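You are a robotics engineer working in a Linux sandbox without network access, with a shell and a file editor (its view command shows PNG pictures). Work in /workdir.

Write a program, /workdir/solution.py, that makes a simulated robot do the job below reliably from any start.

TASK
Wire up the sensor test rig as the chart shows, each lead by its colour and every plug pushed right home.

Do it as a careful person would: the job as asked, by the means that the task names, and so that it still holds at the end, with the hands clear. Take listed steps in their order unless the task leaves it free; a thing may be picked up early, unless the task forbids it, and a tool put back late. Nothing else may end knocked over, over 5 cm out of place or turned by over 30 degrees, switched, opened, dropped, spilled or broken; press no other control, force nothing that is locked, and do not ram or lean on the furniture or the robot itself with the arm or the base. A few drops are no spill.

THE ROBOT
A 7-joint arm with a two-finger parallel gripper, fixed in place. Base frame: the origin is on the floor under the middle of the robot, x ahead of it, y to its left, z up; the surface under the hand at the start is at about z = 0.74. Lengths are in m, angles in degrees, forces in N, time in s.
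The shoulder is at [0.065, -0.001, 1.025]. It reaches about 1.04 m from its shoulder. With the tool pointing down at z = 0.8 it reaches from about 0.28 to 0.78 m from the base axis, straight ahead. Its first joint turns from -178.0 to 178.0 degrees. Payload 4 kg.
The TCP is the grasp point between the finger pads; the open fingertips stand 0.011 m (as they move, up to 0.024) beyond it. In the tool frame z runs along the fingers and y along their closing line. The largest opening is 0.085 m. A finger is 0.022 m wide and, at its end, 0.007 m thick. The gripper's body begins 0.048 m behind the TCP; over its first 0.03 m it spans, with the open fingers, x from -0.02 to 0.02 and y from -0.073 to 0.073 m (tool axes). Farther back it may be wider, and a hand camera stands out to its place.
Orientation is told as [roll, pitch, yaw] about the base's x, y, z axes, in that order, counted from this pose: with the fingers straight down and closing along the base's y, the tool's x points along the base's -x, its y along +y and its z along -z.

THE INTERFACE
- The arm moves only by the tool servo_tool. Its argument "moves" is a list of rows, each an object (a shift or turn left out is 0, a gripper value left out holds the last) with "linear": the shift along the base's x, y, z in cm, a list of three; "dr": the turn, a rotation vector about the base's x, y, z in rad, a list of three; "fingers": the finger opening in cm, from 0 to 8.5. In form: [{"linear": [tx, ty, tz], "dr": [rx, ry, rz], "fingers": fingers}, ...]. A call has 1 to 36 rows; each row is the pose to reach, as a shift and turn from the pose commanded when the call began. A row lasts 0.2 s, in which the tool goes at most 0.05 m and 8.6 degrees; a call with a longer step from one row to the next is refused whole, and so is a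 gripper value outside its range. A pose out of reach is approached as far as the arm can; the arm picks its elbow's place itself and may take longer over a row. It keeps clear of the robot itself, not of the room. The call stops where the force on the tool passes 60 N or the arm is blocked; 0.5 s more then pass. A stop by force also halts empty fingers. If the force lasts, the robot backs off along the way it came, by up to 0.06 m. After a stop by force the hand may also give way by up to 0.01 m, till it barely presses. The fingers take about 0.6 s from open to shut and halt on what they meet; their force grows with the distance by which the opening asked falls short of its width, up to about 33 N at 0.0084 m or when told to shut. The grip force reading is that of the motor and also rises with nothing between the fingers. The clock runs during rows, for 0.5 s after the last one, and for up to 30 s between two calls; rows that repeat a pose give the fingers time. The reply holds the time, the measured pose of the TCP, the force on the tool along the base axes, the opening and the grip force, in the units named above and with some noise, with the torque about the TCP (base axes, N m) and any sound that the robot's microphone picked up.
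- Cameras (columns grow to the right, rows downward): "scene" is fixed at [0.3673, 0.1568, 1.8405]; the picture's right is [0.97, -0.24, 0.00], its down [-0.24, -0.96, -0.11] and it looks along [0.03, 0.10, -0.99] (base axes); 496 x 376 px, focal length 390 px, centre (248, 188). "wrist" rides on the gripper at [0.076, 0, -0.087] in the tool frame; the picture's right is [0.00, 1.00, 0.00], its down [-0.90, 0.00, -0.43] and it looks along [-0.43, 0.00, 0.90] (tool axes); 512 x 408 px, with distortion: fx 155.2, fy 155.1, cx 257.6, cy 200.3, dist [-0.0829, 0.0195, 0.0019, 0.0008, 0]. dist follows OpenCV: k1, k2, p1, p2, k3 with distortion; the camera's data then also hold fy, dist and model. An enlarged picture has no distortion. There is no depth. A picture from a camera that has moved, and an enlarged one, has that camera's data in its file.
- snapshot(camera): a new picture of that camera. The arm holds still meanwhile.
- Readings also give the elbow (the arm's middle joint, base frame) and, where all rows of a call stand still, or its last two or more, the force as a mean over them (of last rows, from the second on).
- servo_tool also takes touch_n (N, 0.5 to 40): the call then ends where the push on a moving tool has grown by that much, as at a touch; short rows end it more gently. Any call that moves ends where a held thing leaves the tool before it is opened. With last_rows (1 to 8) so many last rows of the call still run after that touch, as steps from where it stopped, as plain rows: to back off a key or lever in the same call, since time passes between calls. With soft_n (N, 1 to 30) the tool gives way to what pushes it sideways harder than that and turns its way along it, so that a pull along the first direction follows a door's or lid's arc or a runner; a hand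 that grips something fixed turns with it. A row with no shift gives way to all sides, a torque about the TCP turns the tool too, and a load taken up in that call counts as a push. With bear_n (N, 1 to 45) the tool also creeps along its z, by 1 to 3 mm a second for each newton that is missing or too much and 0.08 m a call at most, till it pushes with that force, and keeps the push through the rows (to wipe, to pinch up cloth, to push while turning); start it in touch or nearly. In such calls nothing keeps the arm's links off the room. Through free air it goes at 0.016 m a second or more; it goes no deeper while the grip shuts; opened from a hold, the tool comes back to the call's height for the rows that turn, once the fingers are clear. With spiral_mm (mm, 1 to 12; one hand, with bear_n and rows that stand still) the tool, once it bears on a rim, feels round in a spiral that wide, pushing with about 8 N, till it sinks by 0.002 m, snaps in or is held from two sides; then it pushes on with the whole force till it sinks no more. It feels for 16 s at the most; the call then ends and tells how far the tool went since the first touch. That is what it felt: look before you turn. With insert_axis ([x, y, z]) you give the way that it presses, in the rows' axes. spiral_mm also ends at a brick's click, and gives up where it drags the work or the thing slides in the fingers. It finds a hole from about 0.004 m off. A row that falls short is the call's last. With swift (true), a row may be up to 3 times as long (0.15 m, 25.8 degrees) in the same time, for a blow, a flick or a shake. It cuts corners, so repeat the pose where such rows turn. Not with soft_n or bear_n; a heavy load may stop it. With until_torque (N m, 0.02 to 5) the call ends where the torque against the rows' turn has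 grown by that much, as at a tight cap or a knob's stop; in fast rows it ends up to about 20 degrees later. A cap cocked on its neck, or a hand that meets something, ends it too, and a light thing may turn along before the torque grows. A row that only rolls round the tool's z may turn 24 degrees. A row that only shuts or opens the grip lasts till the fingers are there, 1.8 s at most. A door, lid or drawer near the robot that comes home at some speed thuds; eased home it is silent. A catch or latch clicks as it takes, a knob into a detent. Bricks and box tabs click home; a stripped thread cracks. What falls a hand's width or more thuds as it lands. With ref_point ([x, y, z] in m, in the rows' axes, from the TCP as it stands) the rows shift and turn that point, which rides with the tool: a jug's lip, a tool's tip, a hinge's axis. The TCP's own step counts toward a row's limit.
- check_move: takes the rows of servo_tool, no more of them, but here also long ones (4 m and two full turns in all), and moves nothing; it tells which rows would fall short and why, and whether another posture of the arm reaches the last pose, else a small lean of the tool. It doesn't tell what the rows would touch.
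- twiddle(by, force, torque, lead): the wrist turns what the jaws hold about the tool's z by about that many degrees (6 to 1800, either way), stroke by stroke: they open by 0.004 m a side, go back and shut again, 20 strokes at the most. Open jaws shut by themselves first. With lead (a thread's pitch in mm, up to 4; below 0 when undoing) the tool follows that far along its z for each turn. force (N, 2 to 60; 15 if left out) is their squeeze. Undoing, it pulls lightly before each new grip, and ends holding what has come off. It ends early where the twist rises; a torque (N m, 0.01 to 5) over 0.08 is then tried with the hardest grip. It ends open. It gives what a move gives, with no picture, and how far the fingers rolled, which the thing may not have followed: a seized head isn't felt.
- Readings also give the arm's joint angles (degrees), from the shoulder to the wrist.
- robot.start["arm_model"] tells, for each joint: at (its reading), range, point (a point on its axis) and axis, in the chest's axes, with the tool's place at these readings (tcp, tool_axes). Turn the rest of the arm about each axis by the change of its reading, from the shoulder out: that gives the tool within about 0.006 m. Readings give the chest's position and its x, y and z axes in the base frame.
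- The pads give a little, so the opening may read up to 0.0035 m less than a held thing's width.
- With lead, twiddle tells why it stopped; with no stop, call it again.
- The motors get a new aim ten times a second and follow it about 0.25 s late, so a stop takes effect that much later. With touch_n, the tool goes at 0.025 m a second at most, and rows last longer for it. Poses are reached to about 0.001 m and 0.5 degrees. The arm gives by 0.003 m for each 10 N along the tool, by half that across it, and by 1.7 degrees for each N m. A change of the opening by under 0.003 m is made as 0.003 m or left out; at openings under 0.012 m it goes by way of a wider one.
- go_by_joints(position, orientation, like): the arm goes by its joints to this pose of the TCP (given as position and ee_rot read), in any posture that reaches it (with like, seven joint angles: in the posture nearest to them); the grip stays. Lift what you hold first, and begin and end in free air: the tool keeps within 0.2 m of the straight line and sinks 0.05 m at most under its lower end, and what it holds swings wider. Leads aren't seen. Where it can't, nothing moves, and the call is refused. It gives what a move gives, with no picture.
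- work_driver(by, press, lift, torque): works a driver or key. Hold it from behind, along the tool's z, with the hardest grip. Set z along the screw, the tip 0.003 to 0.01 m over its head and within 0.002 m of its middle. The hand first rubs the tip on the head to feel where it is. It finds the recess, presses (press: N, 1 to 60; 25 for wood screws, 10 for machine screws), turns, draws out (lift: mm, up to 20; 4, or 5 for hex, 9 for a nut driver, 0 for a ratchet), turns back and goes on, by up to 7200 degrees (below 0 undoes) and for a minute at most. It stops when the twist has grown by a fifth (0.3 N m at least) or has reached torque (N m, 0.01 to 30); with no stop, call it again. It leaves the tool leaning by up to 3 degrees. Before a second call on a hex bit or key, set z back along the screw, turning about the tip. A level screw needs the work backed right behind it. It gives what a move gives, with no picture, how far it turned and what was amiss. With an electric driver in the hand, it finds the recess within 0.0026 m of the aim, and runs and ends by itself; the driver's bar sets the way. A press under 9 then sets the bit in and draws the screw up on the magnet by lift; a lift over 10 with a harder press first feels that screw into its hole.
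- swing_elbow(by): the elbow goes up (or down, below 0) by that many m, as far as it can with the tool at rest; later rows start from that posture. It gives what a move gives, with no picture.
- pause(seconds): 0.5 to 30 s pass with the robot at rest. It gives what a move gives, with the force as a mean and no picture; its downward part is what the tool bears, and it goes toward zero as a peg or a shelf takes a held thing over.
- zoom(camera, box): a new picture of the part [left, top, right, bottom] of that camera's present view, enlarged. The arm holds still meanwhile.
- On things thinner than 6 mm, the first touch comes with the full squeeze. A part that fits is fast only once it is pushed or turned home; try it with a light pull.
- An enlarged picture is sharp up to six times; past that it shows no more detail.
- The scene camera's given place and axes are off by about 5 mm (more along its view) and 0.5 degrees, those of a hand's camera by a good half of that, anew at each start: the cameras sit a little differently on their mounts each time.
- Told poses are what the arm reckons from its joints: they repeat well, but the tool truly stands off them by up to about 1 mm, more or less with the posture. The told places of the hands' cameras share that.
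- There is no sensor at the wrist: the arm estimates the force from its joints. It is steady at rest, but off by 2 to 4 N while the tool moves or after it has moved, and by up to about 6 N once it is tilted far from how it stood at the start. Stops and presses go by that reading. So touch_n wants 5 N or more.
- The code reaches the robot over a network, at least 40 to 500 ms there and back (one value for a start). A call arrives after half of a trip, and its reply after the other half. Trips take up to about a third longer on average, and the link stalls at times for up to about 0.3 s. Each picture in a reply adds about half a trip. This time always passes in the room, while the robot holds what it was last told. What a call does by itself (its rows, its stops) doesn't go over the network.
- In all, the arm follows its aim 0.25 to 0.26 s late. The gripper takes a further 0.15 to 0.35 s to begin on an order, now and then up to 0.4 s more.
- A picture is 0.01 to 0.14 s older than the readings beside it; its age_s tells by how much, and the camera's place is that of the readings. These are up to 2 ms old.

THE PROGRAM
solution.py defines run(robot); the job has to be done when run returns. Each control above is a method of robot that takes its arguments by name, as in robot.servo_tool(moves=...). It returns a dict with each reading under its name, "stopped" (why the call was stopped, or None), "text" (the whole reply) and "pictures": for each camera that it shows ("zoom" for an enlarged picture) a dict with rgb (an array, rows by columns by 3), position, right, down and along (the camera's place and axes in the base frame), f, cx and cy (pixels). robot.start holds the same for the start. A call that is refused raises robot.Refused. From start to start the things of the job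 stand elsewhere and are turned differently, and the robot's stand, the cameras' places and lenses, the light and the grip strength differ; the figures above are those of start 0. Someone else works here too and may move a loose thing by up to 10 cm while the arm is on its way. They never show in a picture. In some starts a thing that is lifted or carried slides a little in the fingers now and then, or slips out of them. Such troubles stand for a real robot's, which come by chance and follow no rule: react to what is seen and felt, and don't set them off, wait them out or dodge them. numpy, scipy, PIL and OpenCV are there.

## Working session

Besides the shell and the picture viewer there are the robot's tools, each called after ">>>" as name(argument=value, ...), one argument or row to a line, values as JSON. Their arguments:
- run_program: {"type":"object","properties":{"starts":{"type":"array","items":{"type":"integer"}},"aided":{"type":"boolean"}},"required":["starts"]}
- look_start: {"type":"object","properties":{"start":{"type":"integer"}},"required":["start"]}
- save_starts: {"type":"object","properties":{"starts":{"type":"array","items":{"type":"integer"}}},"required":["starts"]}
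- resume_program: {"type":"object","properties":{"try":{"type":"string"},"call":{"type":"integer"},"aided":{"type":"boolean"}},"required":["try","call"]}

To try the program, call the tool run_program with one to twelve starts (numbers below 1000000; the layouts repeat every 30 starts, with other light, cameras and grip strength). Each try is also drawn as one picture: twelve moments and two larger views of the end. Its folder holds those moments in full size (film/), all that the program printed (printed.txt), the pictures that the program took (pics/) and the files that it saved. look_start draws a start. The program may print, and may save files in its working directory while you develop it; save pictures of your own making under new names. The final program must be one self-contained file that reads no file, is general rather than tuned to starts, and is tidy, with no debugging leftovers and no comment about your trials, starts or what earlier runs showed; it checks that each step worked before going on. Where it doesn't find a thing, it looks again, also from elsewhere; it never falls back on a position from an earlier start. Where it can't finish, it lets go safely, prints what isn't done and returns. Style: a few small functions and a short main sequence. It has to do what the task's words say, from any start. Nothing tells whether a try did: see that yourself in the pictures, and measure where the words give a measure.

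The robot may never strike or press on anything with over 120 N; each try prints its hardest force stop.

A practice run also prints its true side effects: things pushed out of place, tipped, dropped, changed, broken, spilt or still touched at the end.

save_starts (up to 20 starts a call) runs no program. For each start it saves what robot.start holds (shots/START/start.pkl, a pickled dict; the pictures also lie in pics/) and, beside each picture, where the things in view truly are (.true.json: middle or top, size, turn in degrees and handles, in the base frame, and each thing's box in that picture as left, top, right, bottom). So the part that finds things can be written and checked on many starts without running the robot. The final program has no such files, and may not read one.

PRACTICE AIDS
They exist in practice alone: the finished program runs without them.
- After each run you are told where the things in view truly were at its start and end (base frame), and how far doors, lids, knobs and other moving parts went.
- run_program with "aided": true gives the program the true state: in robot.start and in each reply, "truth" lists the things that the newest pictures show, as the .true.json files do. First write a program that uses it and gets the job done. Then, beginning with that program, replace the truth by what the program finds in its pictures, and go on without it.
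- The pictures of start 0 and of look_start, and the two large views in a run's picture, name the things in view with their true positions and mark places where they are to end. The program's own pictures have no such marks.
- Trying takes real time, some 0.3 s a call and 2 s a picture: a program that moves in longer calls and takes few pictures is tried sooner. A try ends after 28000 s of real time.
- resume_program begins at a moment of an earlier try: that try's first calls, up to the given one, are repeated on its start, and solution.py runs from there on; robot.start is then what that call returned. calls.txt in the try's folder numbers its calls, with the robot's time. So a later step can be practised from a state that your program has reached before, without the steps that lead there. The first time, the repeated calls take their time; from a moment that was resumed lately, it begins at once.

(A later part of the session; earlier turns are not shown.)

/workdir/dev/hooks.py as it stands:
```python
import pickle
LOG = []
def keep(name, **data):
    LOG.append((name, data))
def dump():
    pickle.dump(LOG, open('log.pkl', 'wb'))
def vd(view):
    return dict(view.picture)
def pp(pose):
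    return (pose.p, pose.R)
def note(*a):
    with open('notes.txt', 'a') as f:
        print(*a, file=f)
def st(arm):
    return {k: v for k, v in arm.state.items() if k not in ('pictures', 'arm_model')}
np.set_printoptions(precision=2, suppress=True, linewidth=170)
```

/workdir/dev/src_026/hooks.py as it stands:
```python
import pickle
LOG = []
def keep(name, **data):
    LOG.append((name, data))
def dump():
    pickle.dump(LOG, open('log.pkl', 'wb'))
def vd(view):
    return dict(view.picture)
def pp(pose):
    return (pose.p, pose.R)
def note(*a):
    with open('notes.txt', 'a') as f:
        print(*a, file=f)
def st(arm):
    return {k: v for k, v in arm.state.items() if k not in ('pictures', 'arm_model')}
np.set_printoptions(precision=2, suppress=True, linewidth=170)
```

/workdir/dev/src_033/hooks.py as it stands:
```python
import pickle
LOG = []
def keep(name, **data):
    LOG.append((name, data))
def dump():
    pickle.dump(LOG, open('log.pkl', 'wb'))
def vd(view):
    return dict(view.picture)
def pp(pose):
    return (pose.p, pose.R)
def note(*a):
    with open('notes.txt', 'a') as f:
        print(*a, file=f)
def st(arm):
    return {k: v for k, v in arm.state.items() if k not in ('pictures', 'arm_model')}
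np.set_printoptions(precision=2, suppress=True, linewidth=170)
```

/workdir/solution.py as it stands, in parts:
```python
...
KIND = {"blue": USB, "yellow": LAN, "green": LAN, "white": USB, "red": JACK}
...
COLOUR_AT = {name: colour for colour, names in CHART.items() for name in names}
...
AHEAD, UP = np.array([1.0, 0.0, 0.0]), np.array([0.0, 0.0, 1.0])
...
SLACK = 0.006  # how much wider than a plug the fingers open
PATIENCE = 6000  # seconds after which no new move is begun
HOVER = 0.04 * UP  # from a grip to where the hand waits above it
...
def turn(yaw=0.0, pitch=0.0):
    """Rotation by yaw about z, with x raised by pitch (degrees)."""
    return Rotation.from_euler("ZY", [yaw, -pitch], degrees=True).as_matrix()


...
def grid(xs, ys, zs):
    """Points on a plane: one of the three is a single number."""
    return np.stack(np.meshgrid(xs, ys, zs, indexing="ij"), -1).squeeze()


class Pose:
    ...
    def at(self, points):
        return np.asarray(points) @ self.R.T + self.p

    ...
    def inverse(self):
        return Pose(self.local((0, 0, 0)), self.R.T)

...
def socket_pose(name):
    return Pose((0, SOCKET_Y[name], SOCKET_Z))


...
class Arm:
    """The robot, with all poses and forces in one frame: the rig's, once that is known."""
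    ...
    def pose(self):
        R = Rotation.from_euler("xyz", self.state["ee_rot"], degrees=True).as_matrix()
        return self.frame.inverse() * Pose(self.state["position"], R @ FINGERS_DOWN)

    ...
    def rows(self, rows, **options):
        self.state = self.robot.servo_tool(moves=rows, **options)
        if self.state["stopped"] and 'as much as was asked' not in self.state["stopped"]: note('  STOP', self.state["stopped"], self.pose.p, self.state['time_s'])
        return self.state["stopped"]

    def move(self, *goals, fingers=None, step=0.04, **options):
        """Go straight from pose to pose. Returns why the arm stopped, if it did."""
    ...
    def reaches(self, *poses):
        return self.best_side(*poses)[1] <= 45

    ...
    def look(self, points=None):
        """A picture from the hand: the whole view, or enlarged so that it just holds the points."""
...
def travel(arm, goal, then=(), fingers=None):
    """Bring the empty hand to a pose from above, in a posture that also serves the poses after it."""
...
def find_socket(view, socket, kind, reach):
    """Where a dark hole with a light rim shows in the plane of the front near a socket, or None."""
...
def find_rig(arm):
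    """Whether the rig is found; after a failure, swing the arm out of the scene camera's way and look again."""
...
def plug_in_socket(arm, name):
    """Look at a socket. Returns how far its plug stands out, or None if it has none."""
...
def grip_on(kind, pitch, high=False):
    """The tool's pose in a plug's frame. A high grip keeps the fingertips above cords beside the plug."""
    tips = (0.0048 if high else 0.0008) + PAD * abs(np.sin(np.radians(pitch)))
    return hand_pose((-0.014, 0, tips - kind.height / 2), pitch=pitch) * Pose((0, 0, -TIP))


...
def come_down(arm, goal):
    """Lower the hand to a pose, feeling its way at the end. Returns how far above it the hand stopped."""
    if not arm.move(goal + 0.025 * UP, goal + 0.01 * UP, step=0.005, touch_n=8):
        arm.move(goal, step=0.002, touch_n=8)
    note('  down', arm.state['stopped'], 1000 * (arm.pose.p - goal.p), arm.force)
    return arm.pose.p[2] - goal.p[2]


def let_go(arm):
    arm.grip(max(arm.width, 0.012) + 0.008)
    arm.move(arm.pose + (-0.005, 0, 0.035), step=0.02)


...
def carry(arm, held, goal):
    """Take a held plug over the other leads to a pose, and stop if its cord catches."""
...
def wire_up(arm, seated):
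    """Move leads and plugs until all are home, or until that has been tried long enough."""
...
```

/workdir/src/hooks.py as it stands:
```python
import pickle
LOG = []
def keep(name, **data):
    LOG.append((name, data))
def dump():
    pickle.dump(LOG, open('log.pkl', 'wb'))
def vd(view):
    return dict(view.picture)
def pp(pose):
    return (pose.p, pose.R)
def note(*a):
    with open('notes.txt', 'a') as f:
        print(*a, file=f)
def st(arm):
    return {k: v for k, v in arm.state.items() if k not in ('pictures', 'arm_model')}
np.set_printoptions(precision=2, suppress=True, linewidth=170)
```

View /tmp/a.png

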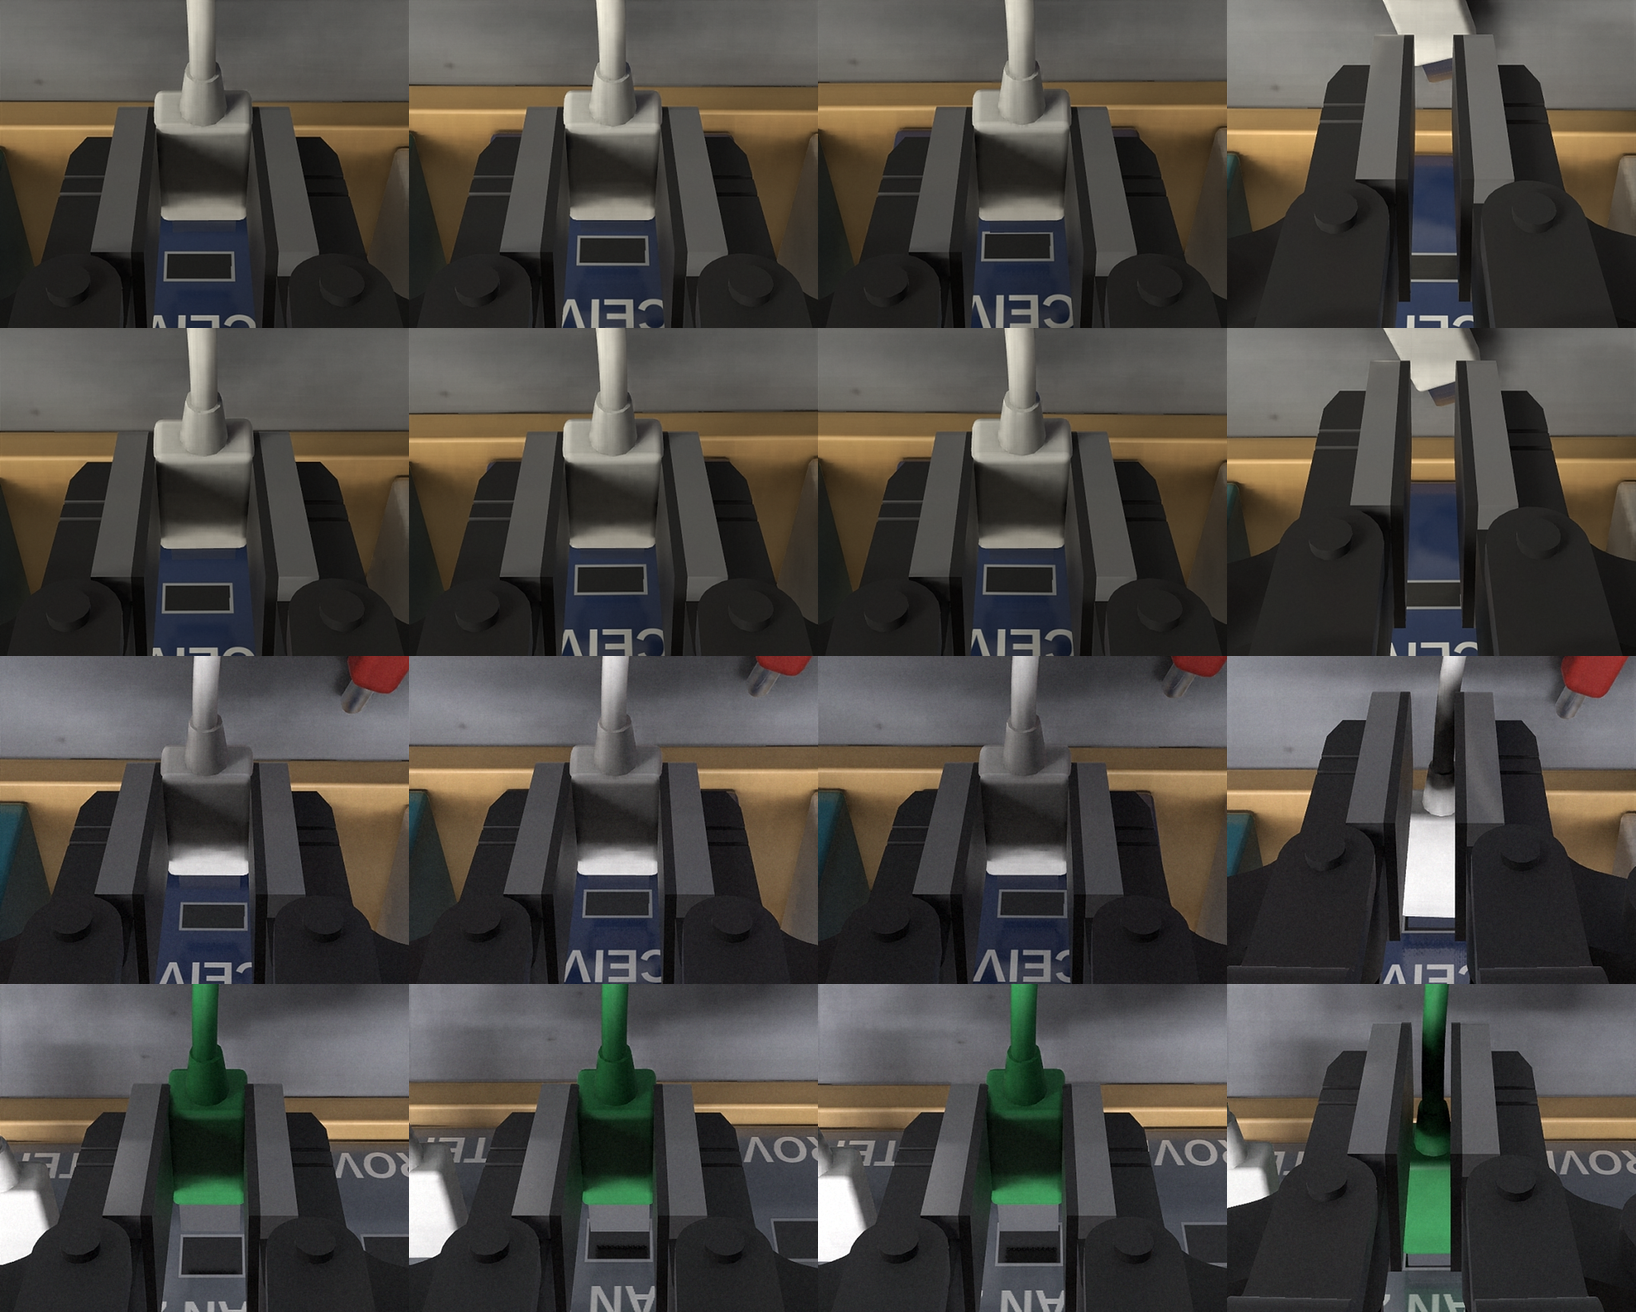

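```bash
cd /workdir; cat > dev/exp_push2.py <<'EOF'

def row(arm, shift, pitch=0):
    return {"linear": list(100 * arm.frame.R @ shift), "dr": list(arm.frame.R[:, 1] * -np.radians(pitch))}
def snapped(arm): return "snap" in str(arm.state.get("heard"))
def work_in(arm, rock=3, limit=28):
    start, at_rest, sent, got = arm.pose.p, arm.force, np.zeros(3), False
    for _ in range(14):
        load = arm.force - at_rest
        if got or load[0] < -limit: break
        step = np.array([0.003, 0.0003 * load[1], 0.0005 + 0.0003 * load[2]])
        arm.rows([row(arm, step, pitch * rock) for pitch in (1, 1, -1, -1, 0)])
        sent += step; got = snapped(arm)
        note('    w', 1000 * (arm.pose.p - start), arm.force - at_rest, arm.state.get('heard') or '', arm.state['stopped'] or '')
    peak = arm.force - at_rest
    arm.rows([row(arm, (arm.pose.p - start - sent) * part) for part in (0.4, 0.8, 1)])
    note('  WORK', got, 'peak', peak, 'adv', 1000 * (arm.pose.p - start), 'left', arm.force - at_rest, arm.state.get('heard') or '')
    return got
def back(arm, by, step):
    start, sent = arm.pose.p, np.zeros(3)
    for _ in range(24):
        if arm.pose.p[0] < start[0] - by: break
        d = np.array([-step, 0, -0.25 * step]); arm.rows([row(arm, d)]); sent += d
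    f = arm.force
    arm.rows([row(arm, arm.pose.p - start - sent)])
    note('  back', f, 1000 * (arm.pose.p - start), arm.state.get('heard') or '')
def regrip(arm, name):
    kind, socket = KIND[COLOUR_AT[name]], socket_pose(name)
    grip = grip_on(kind, next((pitch for pitch in (15, 5) if arm.reaches(socket * grip_on(kind, pitch))), 25))
    hand = socket * grip
    travel(arm, hand + HOVER, then=[hand], fingers=kind.width + SLACK); come_down(arm, hand); arm.grip(0)
    note('  regrip', arm.width, arm.force)
COUNT = [0]
def plug_in(arm, held, name):
    colour, socket = COLOUR_AT[name], socket_pose(name)
    kind = KIND[colour]; COUNT[0] += 1
    carry(arm, held, socket + -(kind.nose + 0.012) * AHEAD)
    view = arm.look((arm.pose * held).at(grid([-0.04, 0.03], [-0.015, 0.015], 0)))
    hole = find_socket(view, socket, kind, 0.003); zero = socket.p if hole is None else hole
    tilt = (5, -5)[(COUNT[0] + int(arm.robot.start["position"][0] * 1e4)) % 2]
    before = Pose(zero - 0.002 * AHEAD, turn(0, tilt)) * Pose(-kind.nose * AHEAD) * held.inverse()
    arm.move(before, step=0.005)
    depth = lambda: (arm.pose * held).p[0]
    arm.move(arm.pose + AHEAD * (0.018 - depth()), step=0.001, touch_n=22)
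    note('TEST', name, colour, 'tilt', tilt, 'first', snapped(arm), round(1000 * depth(), 1), bool(arm.state['stopped']))
    if not snapped(arm): work_in(arm)
    let_go(arm); gap = plug_in_socket(arm, name)
    if gap is None: return
    regrip(arm, name); back(arm, 0.0012, 0.001); let_go(arm); plug_in_socket(arm, name)
    regrip(arm, name); work_in(arm, rock=(3, 0)[COUNT[0] % 2 == 0], limit=22); let_go(arm)
def make_sure(arm, name):
    gap = plug_in_socket(arm, name); return gap is not None
def run(robot):
    global in_turn, PATIENCE
    arm, seated = Arm(robot), set(); PATIENCE = 560
    try:
        find_rig(arm); wire_up(arm, seated)
    finally:
        dump()
EOF
cat src/[a-z]_*.py src/hooks.py dev/exp_push2.py > solution.py; python -c "compile(open('solution.py').read(),'s','exec')"
```

```text
(no output)
```

>>> run_program(
  starts=[20,23,24,25,26,27,28,21,18,17],
  aided=true,
)

```text
start 20: the program ran to its end; ended at 662 s after 322 calls; force stops 0; side effects: none; picture: runs/035_start20/film.png
truly, at the start (base frame, m): blue lead middle [0.515, 0.06, 0.744]; blue plug middle [0.536, 0.183, 0.744], turned -34.0 degrees; blue plug middle [0.621, 0.124, 0.744], turned -34.0 degrees; yellow lead middle [0.252, 0.264, 0.743]; yellow plug middle [0.32, 0.37, 0.746], turned -57.0 degrees; yellow plug middle [0.376, 0.282, 0.746], turned -58.0 degrees; green lead middle [0.479, 0.12, 0.743]; green plug middle [0.524, 0.239, 0.746], turned -45.0 degrees; green plug middle [0.597, 0.165, 0.746], turned -45.0 degrees; white lead middle [0.387, 0.239, 0.743]; white plug middle [0.416, 0.36, 0.744], turned -38.0 degrees; white plug middle [0.498, 0.297, 0.744], turned -38.0 degrees; red lead middle [0.611, -0.08, 0.743]; red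 plug middle [0.701, 0.006, 0.745], turned -71.0 degrees; red plug middle [0.735, -0.092, 0.745], turned -71.0 degrees
truly, at the end (base frame, m): blue lead middle [0.193, 0.422, 0.743]; blue plug middle [0.258, 0.549, 0.744], turned -41.0 degrees; blue plug middle [0.293, 0.442, 0.744], turned -38.0 degrees; yellow lead middle [0.252, 0.264, 0.743]; yellow plug middle [0.32, 0.37, 0.746], turned -57.0 degrees; yellow plug middle [0.376, 0.282, 0.746], turned -58.0 degrees; green lead middle [0.578, 0.15, 0.76]; green plug middle [0.6, 0.282, 0.782], turned -45.0 degrees; green plug middle [0.713, 0.169, 0.782], turned -45.0 degrees; white lead middle [0.387, 0.239, 0.743]; white plug middle [0.416, 0.36, 0.744], turned -38.0 degrees; white plug middle [0.498, 0.297, 0.744], turned -38.0 degrees; red lead middle [0.673, 0.069, 0.762]; red plug middle [0.655, 0.223, 0.781], turned -45.0 degrees; red plug middle [0.828, 0.05, 0.782], turned -45.0 degrees; wiring chart middle [0.808, 0.458, 0.873], turned -48.0 degrees

start 23: the program ran to its end; ended at 613 s after 254 calls; force stops 0; side effects: none; picture: runs/035_start23/film.png
truly, at the start (base frame, m): blue lead middle [0.443, 0.132, 0.743]; blue plug middle [0.474, 0.252, 0.744], turned -33.0 degrees; blue plug middle [0.556, 0.188, 0.744], turned -39.0 degrees; yellow lead middle [0.207, 0.466, 0.743]; yellow plug middle [0.252, 0.584, 0.746], turned -45.0 degrees; yellow plug middle [0.325, 0.51, 0.746], turned -45.0 degrees; green lead middle [0.443, 0.157, 0.744]; green plug middle [0.433, 0.277, 0.746], turned -26.0 degrees; green plug middle [0.536, 0.251, 0.746], turned -22.0 degrees; white lead middle [0.317, 0.299, 0.743]; white plug middle [0.353, 0.418, 0.744], turned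 -42.0 degrees; white plug middle [0.431, 0.349, 0.744], turned -42.0 degrees; red lead middle [0.561, 0.047, 0.743]; red plug middle [0.604, 0.164, 0.745], turned -45.0 degrees; red plug middle [0.678, 0.091, 0.745], turned -45.0 degrees
truly, at the end (base frame, m): blue lead middle [0.443, 0.132, 0.743]; blue plug middle [0.474, 0.252, 0.744], turned -33.0 degrees; blue plug middle [0.556, 0.188, 0.744], turned -39.0 degrees; yellow lead middle [0.372, 0.354, 0.761]; yellow plug middle [0.402, 0.48, 0.782], turned -45.0 degrees; yellow plug middle [0.501, 0.381, 0.782], turned -45.0 degrees; green lead middle [0.065, 0.547, 0.743]; green plug middle [0.111, 0.65, 0.746], turned -62.0 degrees; green plug middle [0.167, 0.613, 0.746], turned -29.0 degrees; white lead middle [0.543, 0.064, 0.743]; white plug middle [0.577, 0.174, 0.744], turned -51.0 degrees; white plug middle [0.64, 0.132, 0.744], turned -20.0 degrees; red lead middle [0.63, -0.012, 0.743]; red plug middle [0.694, 0.074, 0.745], turned -66.0 degrees; red plug middle [0.75, 0.032, 0.745], turned -52.0 degrees; wiring chart middle [0.796, 0.524, 0.873], turned -46.0 degrees

start 24: the program ran to its end; ended at 634 s after 258 calls; force stops 0; side effects: none; picture: runs/035_start24/film.png
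truly, at the start (base frame, m): blue lead middle [0.526, 0.066, 0.743]; blue plug middle [0.577, 0.178, 0.744], turned -50.0 degrees; blue plug middle [0.646, 0.1, 0.744], turned -48.0 degrees; yellow lead middle [0.263, 0.346, 0.743]; yellow plug middle [0.369, 0.413, 0.746], turned -82.0 degrees; yellow plug middle [0.384, 0.31, 0.746], turned -82.0 degrees; green lead middle [0.492, 0.096, 0.744]; green plug middle [0.548, 0.209, 0.746], turned -50.0 degrees; green plug middle [0.614, 0.129, 0.746], turned -52.0 degrees; white lead middle [0.361, 0.045, 0.74]; white plug middle [0.43, 0.147, 0.744], turned -59.0 degrees; white plug middle [0.485, 0.059, 0.746], turned -60.0 degrees; red lead middle [0.709, -0.099, 0.743]; red plug middle [0.776, 0.006, 0.745], turned -57.0 degrees; red plug middle [0.832, -0.082, 0.745], turned -57.0 degrees
truly, at the end (base frame, m): blue lead middle [0.492, 0.115, 0.744]; blue plug middle [0.458, 0.283, 0.744], turned -14.0 degrees; blue plug middle [0.646, 0.1, 0.744], turned -48.0 degrees; yellow lead middle [0.446, 0.209, 0.76]; yellow plug middle [0.473, 0.339, 0.782], turned -45.0 degrees; yellow plug middle [0.572, 0.239, 0.782], turned -45.0 degrees; green lead middle [0.585, -0.061, 0.744]; green plug middle [0.609, 0.085, 0.746], turned -31.0 degrees; green plug middle [0.672, -0.015, 0.746], turned -11.0 degrees; white lead middle [0.138, 0.409, 0.743]; white plug middle [0.181, 0.517, 0.744], turned -44.0 degrees; white plug middle [0.221, 0.484, 0.744], turned -20.0 degrees; red lead middle [0.709, -0.099, 0.743]; red plug middle [0.776, 0.006, 0.745], turned -57.0 degrees; red plug middle [0.832, -0.082, 0.745], turned -57.0 degrees; wiring chart middle [0.833, 0.308, 0.873], turned -57.0 degrees

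start 25: the program ran to its end; ended at 664 s after 281 calls; force stops 0; side effects: none; picture: runs/035_start25/film.png
truly, at the start (base frame, m): blue lead middle [0.402, 0.155, 0.741]; blue plug middle [0.467, 0.274, 0.744], turned -52.0 degrees; blue plug middle [0.523, 0.159, 0.745], turned -59.0 degrees; yellow lead middle [0.19, 0.378, 0.742]; yellow plug middle [0.226, 0.5, 0.746], turned -36.0 degrees; yellow plug middle [0.301, 0.433, 0.746], turned -42.0 degrees; green lead middle [0.536, 0.166, 0.743]; green plug middle [0.574, 0.286, 0.746], turned -42.0 degrees; green plug middle [0.653, 0.216, 0.746], turned -43.0 degrees; white lead middle [0.301, 0.326, 0.743]; white plug middle [0.366, 0.432, 0.744], turned -53.0 degrees; white plug middle [0.424, 0.346, 0.744], turned -57.0 degrees; red lead middle [0.696, 0.044, 0.743]; red plug middle [0.696, 0.169, 0.745], turned -25.0 degrees; red plug middle [0.791, 0.125, 0.745], turned -25.0 degrees
truly, at the end (base frame, m): blue lead middle [0.395, 0.328, 0.744]; blue plug middle [0.459, 0.423, 0.744], turned -48.0 degrees; blue plug middle [0.495, 0.388, 0.744], turned -43.0 degrees; yellow lead middle [0.19, 0.378, 0.742]; yellow plug middle [0.226, 0.5, 0.746], turned -36.0 degrees; yellow plug middle [0.301, 0.433, 0.746], turned -42.0 degrees; green lead middle [0.545, 0.254, 0.762]; green plug middle [0.565, 0.388, 0.783], turned -45.0 degrees; green plug middle [0.678, 0.275, 0.782], turned -45.0 degrees; white lead middle [0.301, 0.326, 0.743]; white plug middle [0.366, 0.432, 0.744], turned -53.0 degrees; white plug middle [0.424, 0.347, 0.744], turned -57.0 degrees; red lead middle [0.692, 0.065, 0.751]; red plug middle [0.696, 0.169, 0.745], turned -27.0 degrees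; red plug middle [0.793, 0.156, 0.781], turned -45.0 degrees; red log book middle [1.092, 0.293, 0.749], turned -53.0 degrees

start 26: the program ran to its end; ended at 625 s after 251 calls; force stops 0; side effects: none; picture: runs/035_start26/film.png
truly, at the start (base frame, m): blue lead middle [0.531, 0.069, 0.745]; blue plug middle [0.546, 0.198, 0.744], turned -31.0 degrees; blue plug middle [0.631, 0.134, 0.744], turned -26.0 degrees; yellow lead middle [0.179, 0.306, 0.741]; yellow plug middle [0.272, 0.391, 0.746], turned -72.0 degrees; yellow plug middle [0.304, 0.292, 0.746], turned -72.0 degrees; green lead middle [0.575, 0.061, 0.743]; green plug middle [0.603, 0.183, 0.746], turned -37.0 degrees; green plug middle [0.686, 0.12, 0.746], turned -37.0 degrees; white lead middle [0.487, 0.17, 0.743]; white plug middle [0.502, 0.292, 0.744], turned -30.0 degrees; white plug middle [0.592, 0.24, 0.744], turned -30.0 degrees; red lead middle [0.768, -0.106, 0.743]; red plug middle [0.762, 0.019, 0.745], turned -22.0 degrees; red plug middle [0.859, -0.02, 0.745], turned -22.0 degrees
truly, at the end (base frame, m): blue lead middle [0.129, 0.462, 0.743]; blue plug middle [0.184, 0.565, 0.744], turned -63.0 degrees; blue plug middle [0.245, 0.501, 0.744], turned -39.0 degrees; yellow lead middle [0.179, 0.306, 0.741]; yellow plug middle [0.272, 0.391, 0.746], turned -72.0 degrees; yellow plug middle [0.304, 0.292, 0.746], turned -72.0 degrees; green lead middle [0.581, 0.147, 0.761]; green plug middle [0.6, 0.282, 0.782], turned -45.0 degrees; green plug middle [0.714, 0.169, 0.782], turned -45.0 degrees; white lead middle [0.395, 0.198, 0.744]; white plug middle [0.433, 0.283, 0.744], turned -70.0 degrees; white plug middle [0.499, 0.275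, 0.744], turned -27.0 degrees; red lead middle [0.768, -0.106, 0.743]; red plug middle [0.762, 0.019, 0.745], turned -22.0 degrees; red plug middle [0.859, -0.02, 0.745], turned -22.0 degrees; wiring chart middle [0.728, 0.523, 0.873], turned -62.0 degrees

start 27: the program ran to its end; ended at 652 s after 259 calls; force stops 0; side effects: none; picture: runs/035_start27/film.png
truly, at the start (base frame, m): blue lead middle [0.281, -0.191, 0.742]; blue plug middle [0.362, -0.097, 0.744], turned -65.0 degrees; blue plug middle [0.406, -0.191, 0.744], turned -65.0 degrees; yellow lead middle [0.351, 0.26, 0.743]; yellow plug middle [0.476, 0.253, 0.746], turned -118.0 degrees; yellow plug middle [0.428, 0.161, 0.746], turned -118.0 degrees; green lead middle [0.367, -0.056, 0.746]; green plug middle [0.474, 0.006, 0.746], turned -84.0 degrees; green plug middle [0.484, -0.097, 0.746], turned -84.0 degrees; white lead middle [0.287, 0.057, 0.742]; white plug middle [0.406, 0.093, 0.744], turned -98.0 degrees; white plug middle [0.391, -0.01, 0.744], turned -98.0 degrees; red lead middle [0.329, -0.417, 0.743]; red plug middle [0.45, -0.388, 0.745], turned -101.0 degrees; red plug middle [0.43, -0.49, 0.745], turned -101.0 degrees
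truly, at the end (base frame, m): blue lead middle [0.281, -0.191, 0.742]; blue plug middle [0.362, -0.097, 0.744], turned -65.0 degrees; blue plug middle [0.406, -0.191, 0.744], turned -65.0 degrees; yellow lead middle [0.413, 0.037, 0.762]; yellow plug middle [0.524, 0.105, 0.782], turned -90.0 degrees; yellow plug middle [0.524, -0.035, 0.782], turned -90.0 degrees; green lead middle [0.31, 0.4, 0.743]; white lead middle [0.325, -0.298, 0.743]; white plug middle [0.438, -0.218, 0.744], turned -82.0 degrees; white plug middle [0.43, -0.338, 0.744], turned -66.0 degrees; red lead middle [0.329, -0.417, 0.743]; red plug middle [0.45, -0.388, 0.745], turned -101.0 degrees; red plug middle [0.43, -0.49, 0.745], turned -101.0 degrees; wiring chart middle [0.805, -0.087, 0.873], turned -79.0 degrees

start 28: the program ran to its end; ended at 632 s after 257 calls; force stops 0; side effects: none; picture: runs/035_start28/film.png
truly, at the start (base frame, m): blue lead middle [0.528, 0.08, 0.743]; blue plug middle [0.549, 0.202, 0.744], turned -35.0 degrees; blue plug middle [0.635, 0.143, 0.744], turned -35.0 degrees; yellow lead middle [0.286, 0.316, 0.743]; yellow plug middle [0.314, 0.429, 0.746], turned -30.0 degrees; yellow plug middle [0.404, 0.377, 0.746], turned -30.0 degrees; green lead middle [0.367, 0.189, 0.744]; green plug middle [0.432, 0.303, 0.746], turned -63.0 degrees; green plug middle [0.48, 0.211, 0.746], turned -63.0 degrees; white lead middle [0.323, 0.101, 0.742]; white plug middle [0.312, 0.225, 0.744], turned -20.0 degrees; white plug middle [0.41, 0.19, 0.744], turned -20.0 degrees; red lead middle [0.669, -0.069, 0.743]; red plug middle [0.639, 0.053, 0.745], turned -11.0 degrees; red plug middle [0.742, 0.033, 0.745], turned -11.0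 degrees
truly, at the end (base frame, m): blue lead middle [0.147, 0.394, 0.743]; blue plug middle [0.189, 0.51, 0.744], turned -48.0 degrees; blue plug middle [0.254, 0.445, 0.744], turned -33.0 degrees; yellow lead middle [0.286, 0.316, 0.743]; yellow plug middle [0.314, 0.429, 0.746], turned -30.0 degrees; yellow plug middle [0.404, 0.377, 0.746], turned -30.0 degrees; green lead middle [0.447, 0.104, 0.746]; green plug middle [0.487, 0.223, 0.747], turned -40.0 degrees; green plug middle [0.55, 0.161, 0.746], turned -49.0 degrees; white lead middle [0.516, 0.146, 0.76]; white plug middle [0.52, 0.287, 0.782], turned -45.0 degrees; white plug middle [0.66, 0.147, 0.783], turned -45.0 degrees; red lead middle [0.669, -0.069, 0.743]; red plug middle [0.639, 0.053, 0.745], turned -11.0 degrees; red plug middle [0.742, 0.033, 0.745], turned -11.0 degrees

start 21: the program ran to its end; ended at 615 s after 259 calls; force stops 0; side effects: none; picture: runs/035_start21/film.png
truly, at the start (base frame, m): blue lead middle [0.276, -0.319, 0.744]; blue plug middle [0.374, -0.242, 0.744], turned -75.0 degrees; blue plug middle [0.398, -0.342, 0.744], turned -77.0 degrees; yellow lead middle [0.29, -0.025, 0.744]; yellow plug middle [0.396, 0.043, 0.746], turned -81.0 degrees; yellow plug middle [0.411, -0.06, 0.746], turned -81.0 degrees; green lead middle [0.345, -0.279, 0.743]; green plug middle [0.454, -0.214, 0.746], turned -84.0 degrees; green plug middle [0.465, -0.318, 0.746], turned -84.0 degrees; white lead middle [0.389, -0.096, 0.743]; white plug middle [0.499, -0.038, 0.744], turned -87.0 degrees; white plug middle [0.504, -0.142, 0.744], turned -88.0 degrees; red lead middle [0.403, -0.641, 0.743]; red plug middle [0.474, -0.539, 0.745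], turned -59.0 degrees; red plug middle [0.527, -0.628, 0.745], turned -59.0 degrees
truly, at the end (base frame, m): blue lead middle [0.353, 0.126, 0.743]; blue plug middle [0.464, 0.168, 0.744], turned -108.0 degrees; blue plug middle [0.463, 0.057, 0.744], turned -88.0 degrees; yellow lead middle [0.29, -0.025, 0.744]; yellow plug middle [0.396, 0.043, 0.746], turned -81.0 degrees; yellow plug middle [0.411, -0.06, 0.746], turned -81.0 degrees; green lead middle [0.415, -0.304, 0.762]; green plug middle [0.524, -0.225, 0.782], turned -90.0 degrees; green plug middle [0.524, -0.385, 0.782], turned -90.0 degrees; white lead middle [0.389, -0.096, 0.743]; white plug middle [0.499, -0.038, 0.744], turned -87.0 degrees; white plug middle [0.504, -0.143, 0.744], turned -86.0 degrees; red lead middle [0.328, -0.477, 0.743]; red plug middle [0.421, -0.41, 0.745], turned -108.0 degrees; red plug middle [0.452, -0.557, 0.745], turned -103.0 degrees

start 18: the program ran to its end; ended at 676 s after 235 calls; force stops 0; side effects: none; picture: runs/035_start18/film.png
truly, at the start (base frame, m): blue lead middle [0.488, 0.044, 0.744]; blue plug middle [0.531, 0.16, 0.745], turned -44.0 degrees; blue plug middle [0.605, 0.087, 0.744], turned -46.0 degrees; yellow lead middle [0.348, 0.277, 0.743]; yellow plug middle [0.352, 0.403, 0.746], turned -26.0 degrees; yellow plug middle [0.445, 0.357, 0.746], turned -26.0 degrees; green lead middle [0.484, 0.152, 0.743]; green plug middle [0.54, 0.266, 0.746], turned -51.0 degrees; green plug middle [0.606, 0.185, 0.746], turned -50.0 degrees; white lead middle [0.457, 0.177, 0.744]; white plug middle [0.481, 0.299, 0.744], turned -38.0 degrees; white plug middle [0.566, 0.238, 0.744], turned -37.0 degrees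; red lead middle [0.594, -0.082, 0.742]; red plug middle [0.688, 0.0, 0.745], turned -74.0 degrees; red plug middle [0.717, -0.1, 0.745], turned -74.0 degrees
truly, at the end (base frame, m): blue lead middle [0.216, 0.405, 0.743]; blue plug middle [0.237, 0.498, 0.744], turned -59.0 degrees; blue plug middle [0.327, 0.485, 0.744], turned -35.0 degrees; yellow lead middle [0.349, 0.276, 0.743]; yellow plug middle [0.356, 0.4, 0.746], turned -29.0 degrees; yellow plug middle [0.445, 0.357, 0.746], turned -26.0 degrees; green lead middle [0.511, 0.171, 0.753]; green plug middle [0.6, 0.282, 0.782], turned -45.0 degrees; green plug middle [0.606, 0.185, 0.746], turned -47.0 degrees; white lead middle [0.145, 0.471, 0.745]; white plug middle [0.2, 0.55, 0.744], turned -71.0 degrees; white plug middle [0.263, 0.528, 0.747], turned -42.0 degrees; red lead middle [0.594, -0.082, 0.742]; red plug middle [0.688, 0.0, 0.745], turned -74.0 degrees; red plug middle [0.717, -0.1, 0.745], turned -74.0 degrees; wiring chart middle [0.753, 0.427, 0.873], turned -49.0 degrees

start 17: the program ran to its end; ended at 682 s after 284 calls; force stops 0; side effects: none; picture: runs/035_start17/film.png
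truly, at the start (base frame, m): blue lead middle [0.312, -0.275, 0.744]; blue plug middle [0.431, -0.237, 0.744], turned -97.0 degrees; blue plug middle [0.418, -0.34, 0.744], turned -97.0 degrees; yellow lead middle [0.29, 0.006, 0.743]; yellow plug middle [0.368, 0.105, 0.746], turned -62.0 degrees; yellow plug middle [0.416, 0.013, 0.746], turned -62.0 degrees; green lead middle [0.384, -0.133, 0.743]; green plug middle [0.505, -0.096, 0.746], turned -97.0 degrees; green plug middle [0.49, -0.2, 0.746], turned -94.0 degrees; white lead middle [0.324, -0.129, 0.744]; white plug middle [0.417, -0.054, 0.744], turned -79.0 degrees; white plug middle [0.451, -0.153, 0.744], turned -78.0 degrees; red lead middle [0.361, -0.334, 0.743]; red plug middle [0.486, -0.325, 0.745], turned -110.0 degrees; red plug middle [0.45, -0.422, 0.745], turned -110.0 degrees
truly, at the end (base frame, m): blue lead middle [0.32, 0.186, 0.743]; blue plug middle [0.432, 0.243, 0.744], turned -93.0 degrees; blue plug middle [0.427, 0.158, 0.744], turned -66.0 degrees; yellow lead middle [0.36, -0.039, 0.753]; yellow plug middle [0.369, 0.105, 0.746], turned -46.0 degrees; yellow plug middle [0.524, -0.085, 0.782], turned -90.0 degrees; green lead middle [0.415, -0.203, 0.761]; green plug middle [0.524, -0.125, 0.782], turned -90.0 degrees; green plug middle [0.524, -0.285, 0.781], turned -90.0 degrees; white lead middle [0.332, -0.524, 0.743]; white plug middle [0.452, -0.488, 0.744], turned -98.0 degrees; red lead middle [0.361, -0.334, 0.743]; red plug middle [0.486, -0.325, 0.745], turned -110.0 degrees; red plug middle [0.45, -0.422, 0.745], turned -110.0 degrees; wiring chart middle [0.781, -0.103, 0.873], turned -85.0 degrees
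```

```bash
cd /workdir; for d in runs/035_*; do echo $d; grep -E "^TEST|WORK|TROUBLE|seat|back" $d/notes.txt | sed 's/  seat [A-Z]* *[12N]* *\([0-9.]*\) \[ *\([-0-9.]*\).*/seat(\1) \2/; s/back \[.*\] \[ *\([-0-9.]*\).*\]/back \1/' | tr -s ' ' | awk '/^TEST/{printf "\n"} {printf "%s |", $0}'; echo; done; grep -B14 -m2 WORK runs/035_start20/notes.txt
```

```text
runs/035_start17

TEST LAN 2 green tilt -5 first False -6.3 True | WORK True peak [-6.7 0.5 -3.2] adv [ 6.3 0.3 -1.7] left [-0.8 2.3 1. ]  |seat(0.76) 0.77 | back -1.8  |seat(0.78) -1.06 | WORK False peak [-22.9 -0.9 2.4] adv [ 1.8 -0.3 -0.2] left [-2.6 -0.3 1.2]  |seat(0.75) 0.66 |
TEST RADIO green tilt 5 first False -6.2 True | WORK True peak [-10.2 0.7 -1.7] adv [6.8 0.4 0.7] left [ 0.4 -1.2 -1.7]  |seat(0.79) -0.19 | back -2.2  |seat(0.79) -3. | WORK False peak [-25.6 0.6 2.5] adv [ 2.6 -0.4 0.3] left [-2.2 0.9 -2.5]  |seat(0.8) 0.44 |
TEST LAN 1 yellow tilt -5 first False -6.1 True | WORK True peak [-5.2 -0. -5.1] adv [ 6.2 0.1 -1.2] left [ 0.2 -0.5 -1.8]  |seat(0.79) 0.87 | back -1.1  |seat(0.81) -0.6 | WORK False peak [-25. -1.6 2.9] adv [ 1.3 0.4 -0.4] left [-0.4 -1.1 0.5]  |seat(0.77) 0.65 |
runs/035_start18
seat(0.0) -1. |seat(0.0) -1. |
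TEST LAN 2 green tilt -5 first False -6.0 True | WORK True peak [-4.6 0.63 -4. ] adv [ 6.15 0.36 -1.8 ] left [ 2.83 0.28 -5.3 ]  |seat(0.8) 0.76 | back -1.06  |seat(0.75) -0.52 | WORK False peak [-23.55 1.89 2.3 ] adv [ 2.26 0.14 -1.2 ] left [-0.14 0.42 -1.1 ]  |seat(0.83) 0.59 |
runs/035_start20

TEST LAN 2 green tilt -5 first False -4.9 True | WORK True peak [-8.91 -1.13 -3.1 ] adv [ 5.37 0.14 -1.1 ] left [-1.2 -1.34 -2.2 ]  |seat(0.81) 0.72 | back -1.06  |seat(0.81) -0.46 | WORK False peak [-24.54 1.21 2.1 ] adv [ 2.12 -0.14 -1.4 ] left [-2.47 0.92 0.8 ]  |seat(0.83) -0.09 |
TEST RADIO green tilt 5 first False -6.6 True | WORK True peak [-4.95 0.42 -0.4 ] adv [7. 0.21 0.8 ] left [1.63 0.64 0. ]  |seat(0.82) -0.36 | back -1.27  |seat(0.79) -2.16 | WORK False peak [-24.47 2.12 1.7 ] adv [ 1.63 -0.21 0. ] left [-1.41 -0.85 -0.8 ]  |seat(0.82) 0.3 |
TEST BATTERY red tilt -5 first False -4.4 True | WORK True peak [-0.71 -1.41 -1. ] adv [ 3.61 0.21 -0.5 ] left [ 7.92 -6.37 1. ]  |seat(0.85) -0.39 | back -1.2  |seat(0.85) -2.57 | WORK False peak [-22.63 1.84 -0.6 ] adv [ 1.84 0.14 -0.8 ] left [-1.56 -1.84 -1.8 ]  |seat(0.85) -0.34 |
TEST DC IN red tilt 5 first True 0.2 True | seat DC IN 0.83 [-1.58 -0. 0. ] | back -1.2  | seat DC IN 0.83 [-2.03 0.04 0. ] | WORK False peak [-22.34 2.12 2.5 ] adv [ 0.99 -0. 0.3 ] left [-2.19 -1.2 -1.2 ]  | seat DC IN 0.84 [-0.58 0.21 0. ] |
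runs/035_start21

TEST LAN 2 green tilt 5 first False -6.8 True | WORK True peak [-7.9 0.7 -1.3] adv [ 6.6 -0.1 0.7] left [-2.4 0.7 0.1]  |seat(0.77) -0.59 | back -2.  |seat(0.81) -2.49 | WORK False peak [-24.4 1.7 2.8] adv [2.3 0.3 0.3] left [-1.9 -0.1 -1.2]  |seat(0.8) -0.06 |
TEST RADIO green tilt -5 first False -7.0 True | WORK True peak [-13.4 1. -1.4] adv [ 6.6 -0.1 -1. ] left [-1.9 0.2 -1.5]  |seat(0.77) 1.03 | back -2.1  |seat(0.79) -1.25 | WORK False peak [-22.2 2.3 1. ] adv [ 2.5 0.2 -0.2] left [-0.1 -1.1 -0.7]  |seat(0.81) 1.06 |
runs/035_start23

TEST SCANNER yellow tilt 5 first False -5.5 True | WORK True peak [-11.53 -0.78 -0.3 ] adv [ 7.28 -0.35 1.2 ] left [-2.19 0.64 -1.4 ]  |seat(0.62) 0.42 | back -1.56  |seat(0.72) -1.9 | WORK False peak [-23.76 -0.44 3.7 ] adv [ 2.76 0.07 -0.3 ] left [-2.12 -1.84 -0.8 ]  |seat(0.69) -0.16 |
TEST LAN 1 yellow tilt -5 first False -4.9 True | WORK True peak [-8.06 -0.99 -3.5 ] adv [ 5.66 -0.28 -1.3 ] left [-0.99 -0.57 -3.3 ]  |seat(0.73) 1.28 | back -0.99  |seat(0.77) -0.63 | WORK False peak [-25.03 0.55 2.7 ] adv [ 1.77 -0.21 0. ] left [ 0.99 -1.13 -0.4 ]  |seat(0.74) 0.95 |
runs/035_start24

TEST LAN 1 yellow tilt -5 first False -6.3 True | WORK True peak [-6.29 0.78 -1.3 ] adv [ 6.65 0.14 -1.6 ] left [-0.92 -0.49 1. ]  |seat(0.76) 1.19 | back -1.2  |seat(0.77) -0.53 | WORK False peak [-25.31 0.71 1.8 ] adv [ 3.46 -0.07 -1.2 ] left [ 0.14 -0.85 0.1 ]  |seat(0.7) 0.05 |
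TEST SCANNER yellow tilt 5 first False -6.5 True | WORK True peak [-4.24 1.27 -1.9 ] adv [ 6.58 -0.07 0.5 ] left [ 1.63 1.48 -1.6 ]  |seat(0.65) 0.01 | back -1.56  |seat(0.74) -1.89 | WORK False peak [-25.31 -0.56 2.3 ] adv [2.05 0.07 0.4 ] left [-1.41 0. -2.1 ]  |seat(0.66) 0.22 |
runs/035_start25

TEST RADIO green tilt 5 first False -6.0 True | WORK True peak [-10.47 -0.85 -1. ] adv [6.65 0.14 0.8 ] left [ 2.26 -0.71 -2.2 ]  |seat(0.78) -0.18 | back -1.7  |seat(0.77) -2.01 | WORK False peak [-24.47 3.25 2.2 ] adv [ 2.05 -0.07 0.3 ] left [-1.06 0.64 -2.2 ]  |seat(0.77) 0.35 |
TEST LAN 2 green tilt -5 first False -6.5 True | WORK True peak [-8.34 -0.28 -0.5 ] adv [ 6.36 0. -1.2 ] left [-0.49 -1.77 -1.3 ]  |seat(0.75) 1.58 | back -1.48  |seat(0.72) -0.17 | WORK False peak [-22.7 -0.5 3.2] adv [1.7 0. 0.1] left [-2.19 -1.77 -0.4 ]  |seat(0.74) 1.26 |
TEST BATTERY red tilt 5 first False -3.9 True | WORK True peak [-8.2 1.98 -0.3 ] adv [3.82 0.28 0.2 ] left [-1.13 -0.14 -2.1 ]  |seat(0.84) -0.84 | back -1.84  |seat(0.84) -3.31 | WORK False peak [-24.4 4.03 3.3 ] adv [ 2.62 -0.07 0.6 ] left [ 0.28 0.57 -2.1 ]  |seat(0.84) -0.38 |
runs/035_start26

TEST RADIO green tilt -5 first False -6.0 True | WORK True peak [-6.15 1.2 -2.4 ] adv [ 6.01 0.35 -1.5 ] left [ 0.78 -1.63 -0.6 ]  |seat(0.77) 1.15 | back -1.06  |seat(0.77) -0.35 | WORK False peak [-22.7 3.18 0.8 ] adv [ 1.27 -0.42 -0.6 ] left [-3.46 0.35 -1.7 ]  |seat(0.79) 1.1 |seat(0.3) -5.81 |seat(0.47) 0.35 |
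TEST LAN 2 green tilt 5 first False -7.0 True | WORK True peak [-6.36 -1.13 0.7 ] adv [ 6.43 -0.07 0.3 ] left [-0. 0.71 1. ]  |seat(0.74) -0.1 | back -1.41  |seat(0.78) -1.55 | WORK False peak [-24.68 0.35 3.6 ] adv [ 1.63 -0.35 0.3 ] left [-3.25 -0.71 0.1 ]  |seat(0.76) 0.22 |
runs/035_start27

TEST SCANNER yellow tilt 5 first False -6.4 True | WORK True peak [-6.2 0.3 -0.8] adv [6.5 0.1 1. ] left [-1.3 1.8 0.9]  |seat(0.7) -0.69 | back -2.3  |seat(0.8) -2.64 | WORK False peak [-23.6 -0.2 2.7] adv [2.3 0.2 0.1] left [-3.1 3.8 -1.4]  |seat(0.72) 0.08 |
TEST LAN 1 yellow tilt -5 first False -6.4 True | WORK True peak [-11.3 -0.4 -2.5] adv [ 5.9 0.2 -1.8] left [-1. 0.7 -3.1]  |seat(0.81) 0.99 | back -2.4  |seat(0.81) -1.69 | WORK False peak [-25.5 -0.4 2.3] adv [ 2.3 -0.3 -0.1] left [-2.1 2. 1. ]  |seat(0.81) 0.54 |
runs/035_start28

TEST USB 2 white tilt 5 first False -3.3 True | WORK True peak [-2.26 0.28 0.6 ] adv [3.96 0. 0.3 ] left [ 4.95 1.14 -0.1 ]  |seat(0.79) 0.16 | back -1.34  |seat(0.83) -1.77 | WORK False peak [-24.25 -0.53 2.9 ] adv [2.83 0.14 0.3 ] left [-2.48 1.62 -0.7 ]  |seat(0.85) 0.24 |
TEST RECEIVER white tilt -5 first False -5.1 True | WORK True peak [-12.09 -0.09 -1.2 ] adv [ 4.95 0.01 -0.6 ] left [ 2.33 -1.2 -1.2 ]  |seat(0.88) 0.85 | back -1.91  |seat(0.88) -0.06 | WORK False peak [-23.48 2.94 2.7 ] adv [ 2.19 -0.07 -0.2 ] left [-1.2 1.77 0.9 ]  |seat(0.9) 0.84 |
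  hauled None 0.0032 [-0.07  0.21  2.  ] [-264.79  379.84   27.92]
loose [] b0.98(-50,432,5) b0.90(-102,330,5) y0.91(-161,156,-15) y0.88(-136,258,-10) g0.96(-85,23,-0) g0.94(-85,-80,-0) w0.94(-72,188,10) w0.91(-58,82,5) r0.99(-169,-366,-25) r0.96(-123,-272,-25)
above {'white': {'yellow'}} 1 0 ('green', 'white', 'red', 'yellow', 'blue')
LEAD green False None
 move green [-85.1  23. ] 0 -> LAN 2 cost -9.9 pitch 15 t 196.6
  hover 0.88 [  21.7   37.    -2.5  107.1  -10.3   22.3 -149.9]
  down None [-0.5  -0.08 -0.21] [ 0.14 -1.27  2.3 ]
  grip 0.0139 [ 0.28 -0.85  2.4 ]
  carried None 0.0139 [-1.63 -0.35  1.3 ] [-0.14 -0.27 -0.  ] [  22.4   43.1   -1.6   94.1   -9.1   29.1 -150.7]
TEST LAN 2 green tilt -5 first False -4.9 True
    w [-0.07  0.21  0.  ] [-3.46 -0.49 -0.2 ]  
    w [ 0.49  0.07 -0.2 ] [-6.22  0.43 -0.3 ]  
    w [ 2.05 -0.07 -0.5 ] [-10.82   0.5    0.3 ]  
    w [ 5.73  0.07 -0.8 ] [-8.91 -1.13 -3.1 ] snap 
  WORK True peak [-8.91 -1.13 -3.1 ] adv [ 5.37  0.14 -1.1 ] left [-1.2  -1.34 -2.2 ] 
  seat LAN 2 0.81 [0.72 0.12 0.  ]
  down None [ 0.03 -0.2  -0.01] [ 0.35 -1.63  3.  ]
  regrip 0.0139 [ 0.64 -1.63  3.8 ]
  back [ 9.62 -1.7   2.3 ] [-1.06 -0.07  0.1 ] 
  seat LAN 2 0.81 [-0.46  0.17  0.  ]
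  down None [ 0.17 -0.62 -0.21] [ 1.06 -1.63  1.9 ]
  regrip 0.0139 [ 0.64 -0.5   1.9 ]
    w [ 0.85 -0.42  0.1 ] [-4.31 -1.34  0.2 ]  
    w [ 1.56 -0.42  0.4 ] [-8.06  1.84  0.9 ]  
    w [ 1.77 -0.35  0.2 ] [-13.15   1.56   1.4 ]  
    w [ 2.12 -0.42  0.  ] [-17.68   1.7    1.9 ]  
    w [ 2.76 -0.07 -0.5 ] [-21.14   2.62   1.3 ]  
    w [ 3.25 -0.14 -0.8 ] [-24.54   1.21   2.1 ]  
  WORK False peak [-24.54   1.21   2.1 ] adv [ 2.12 -0.14 -1.4 ] left [-2.47  0.92  0.8 ] 
```

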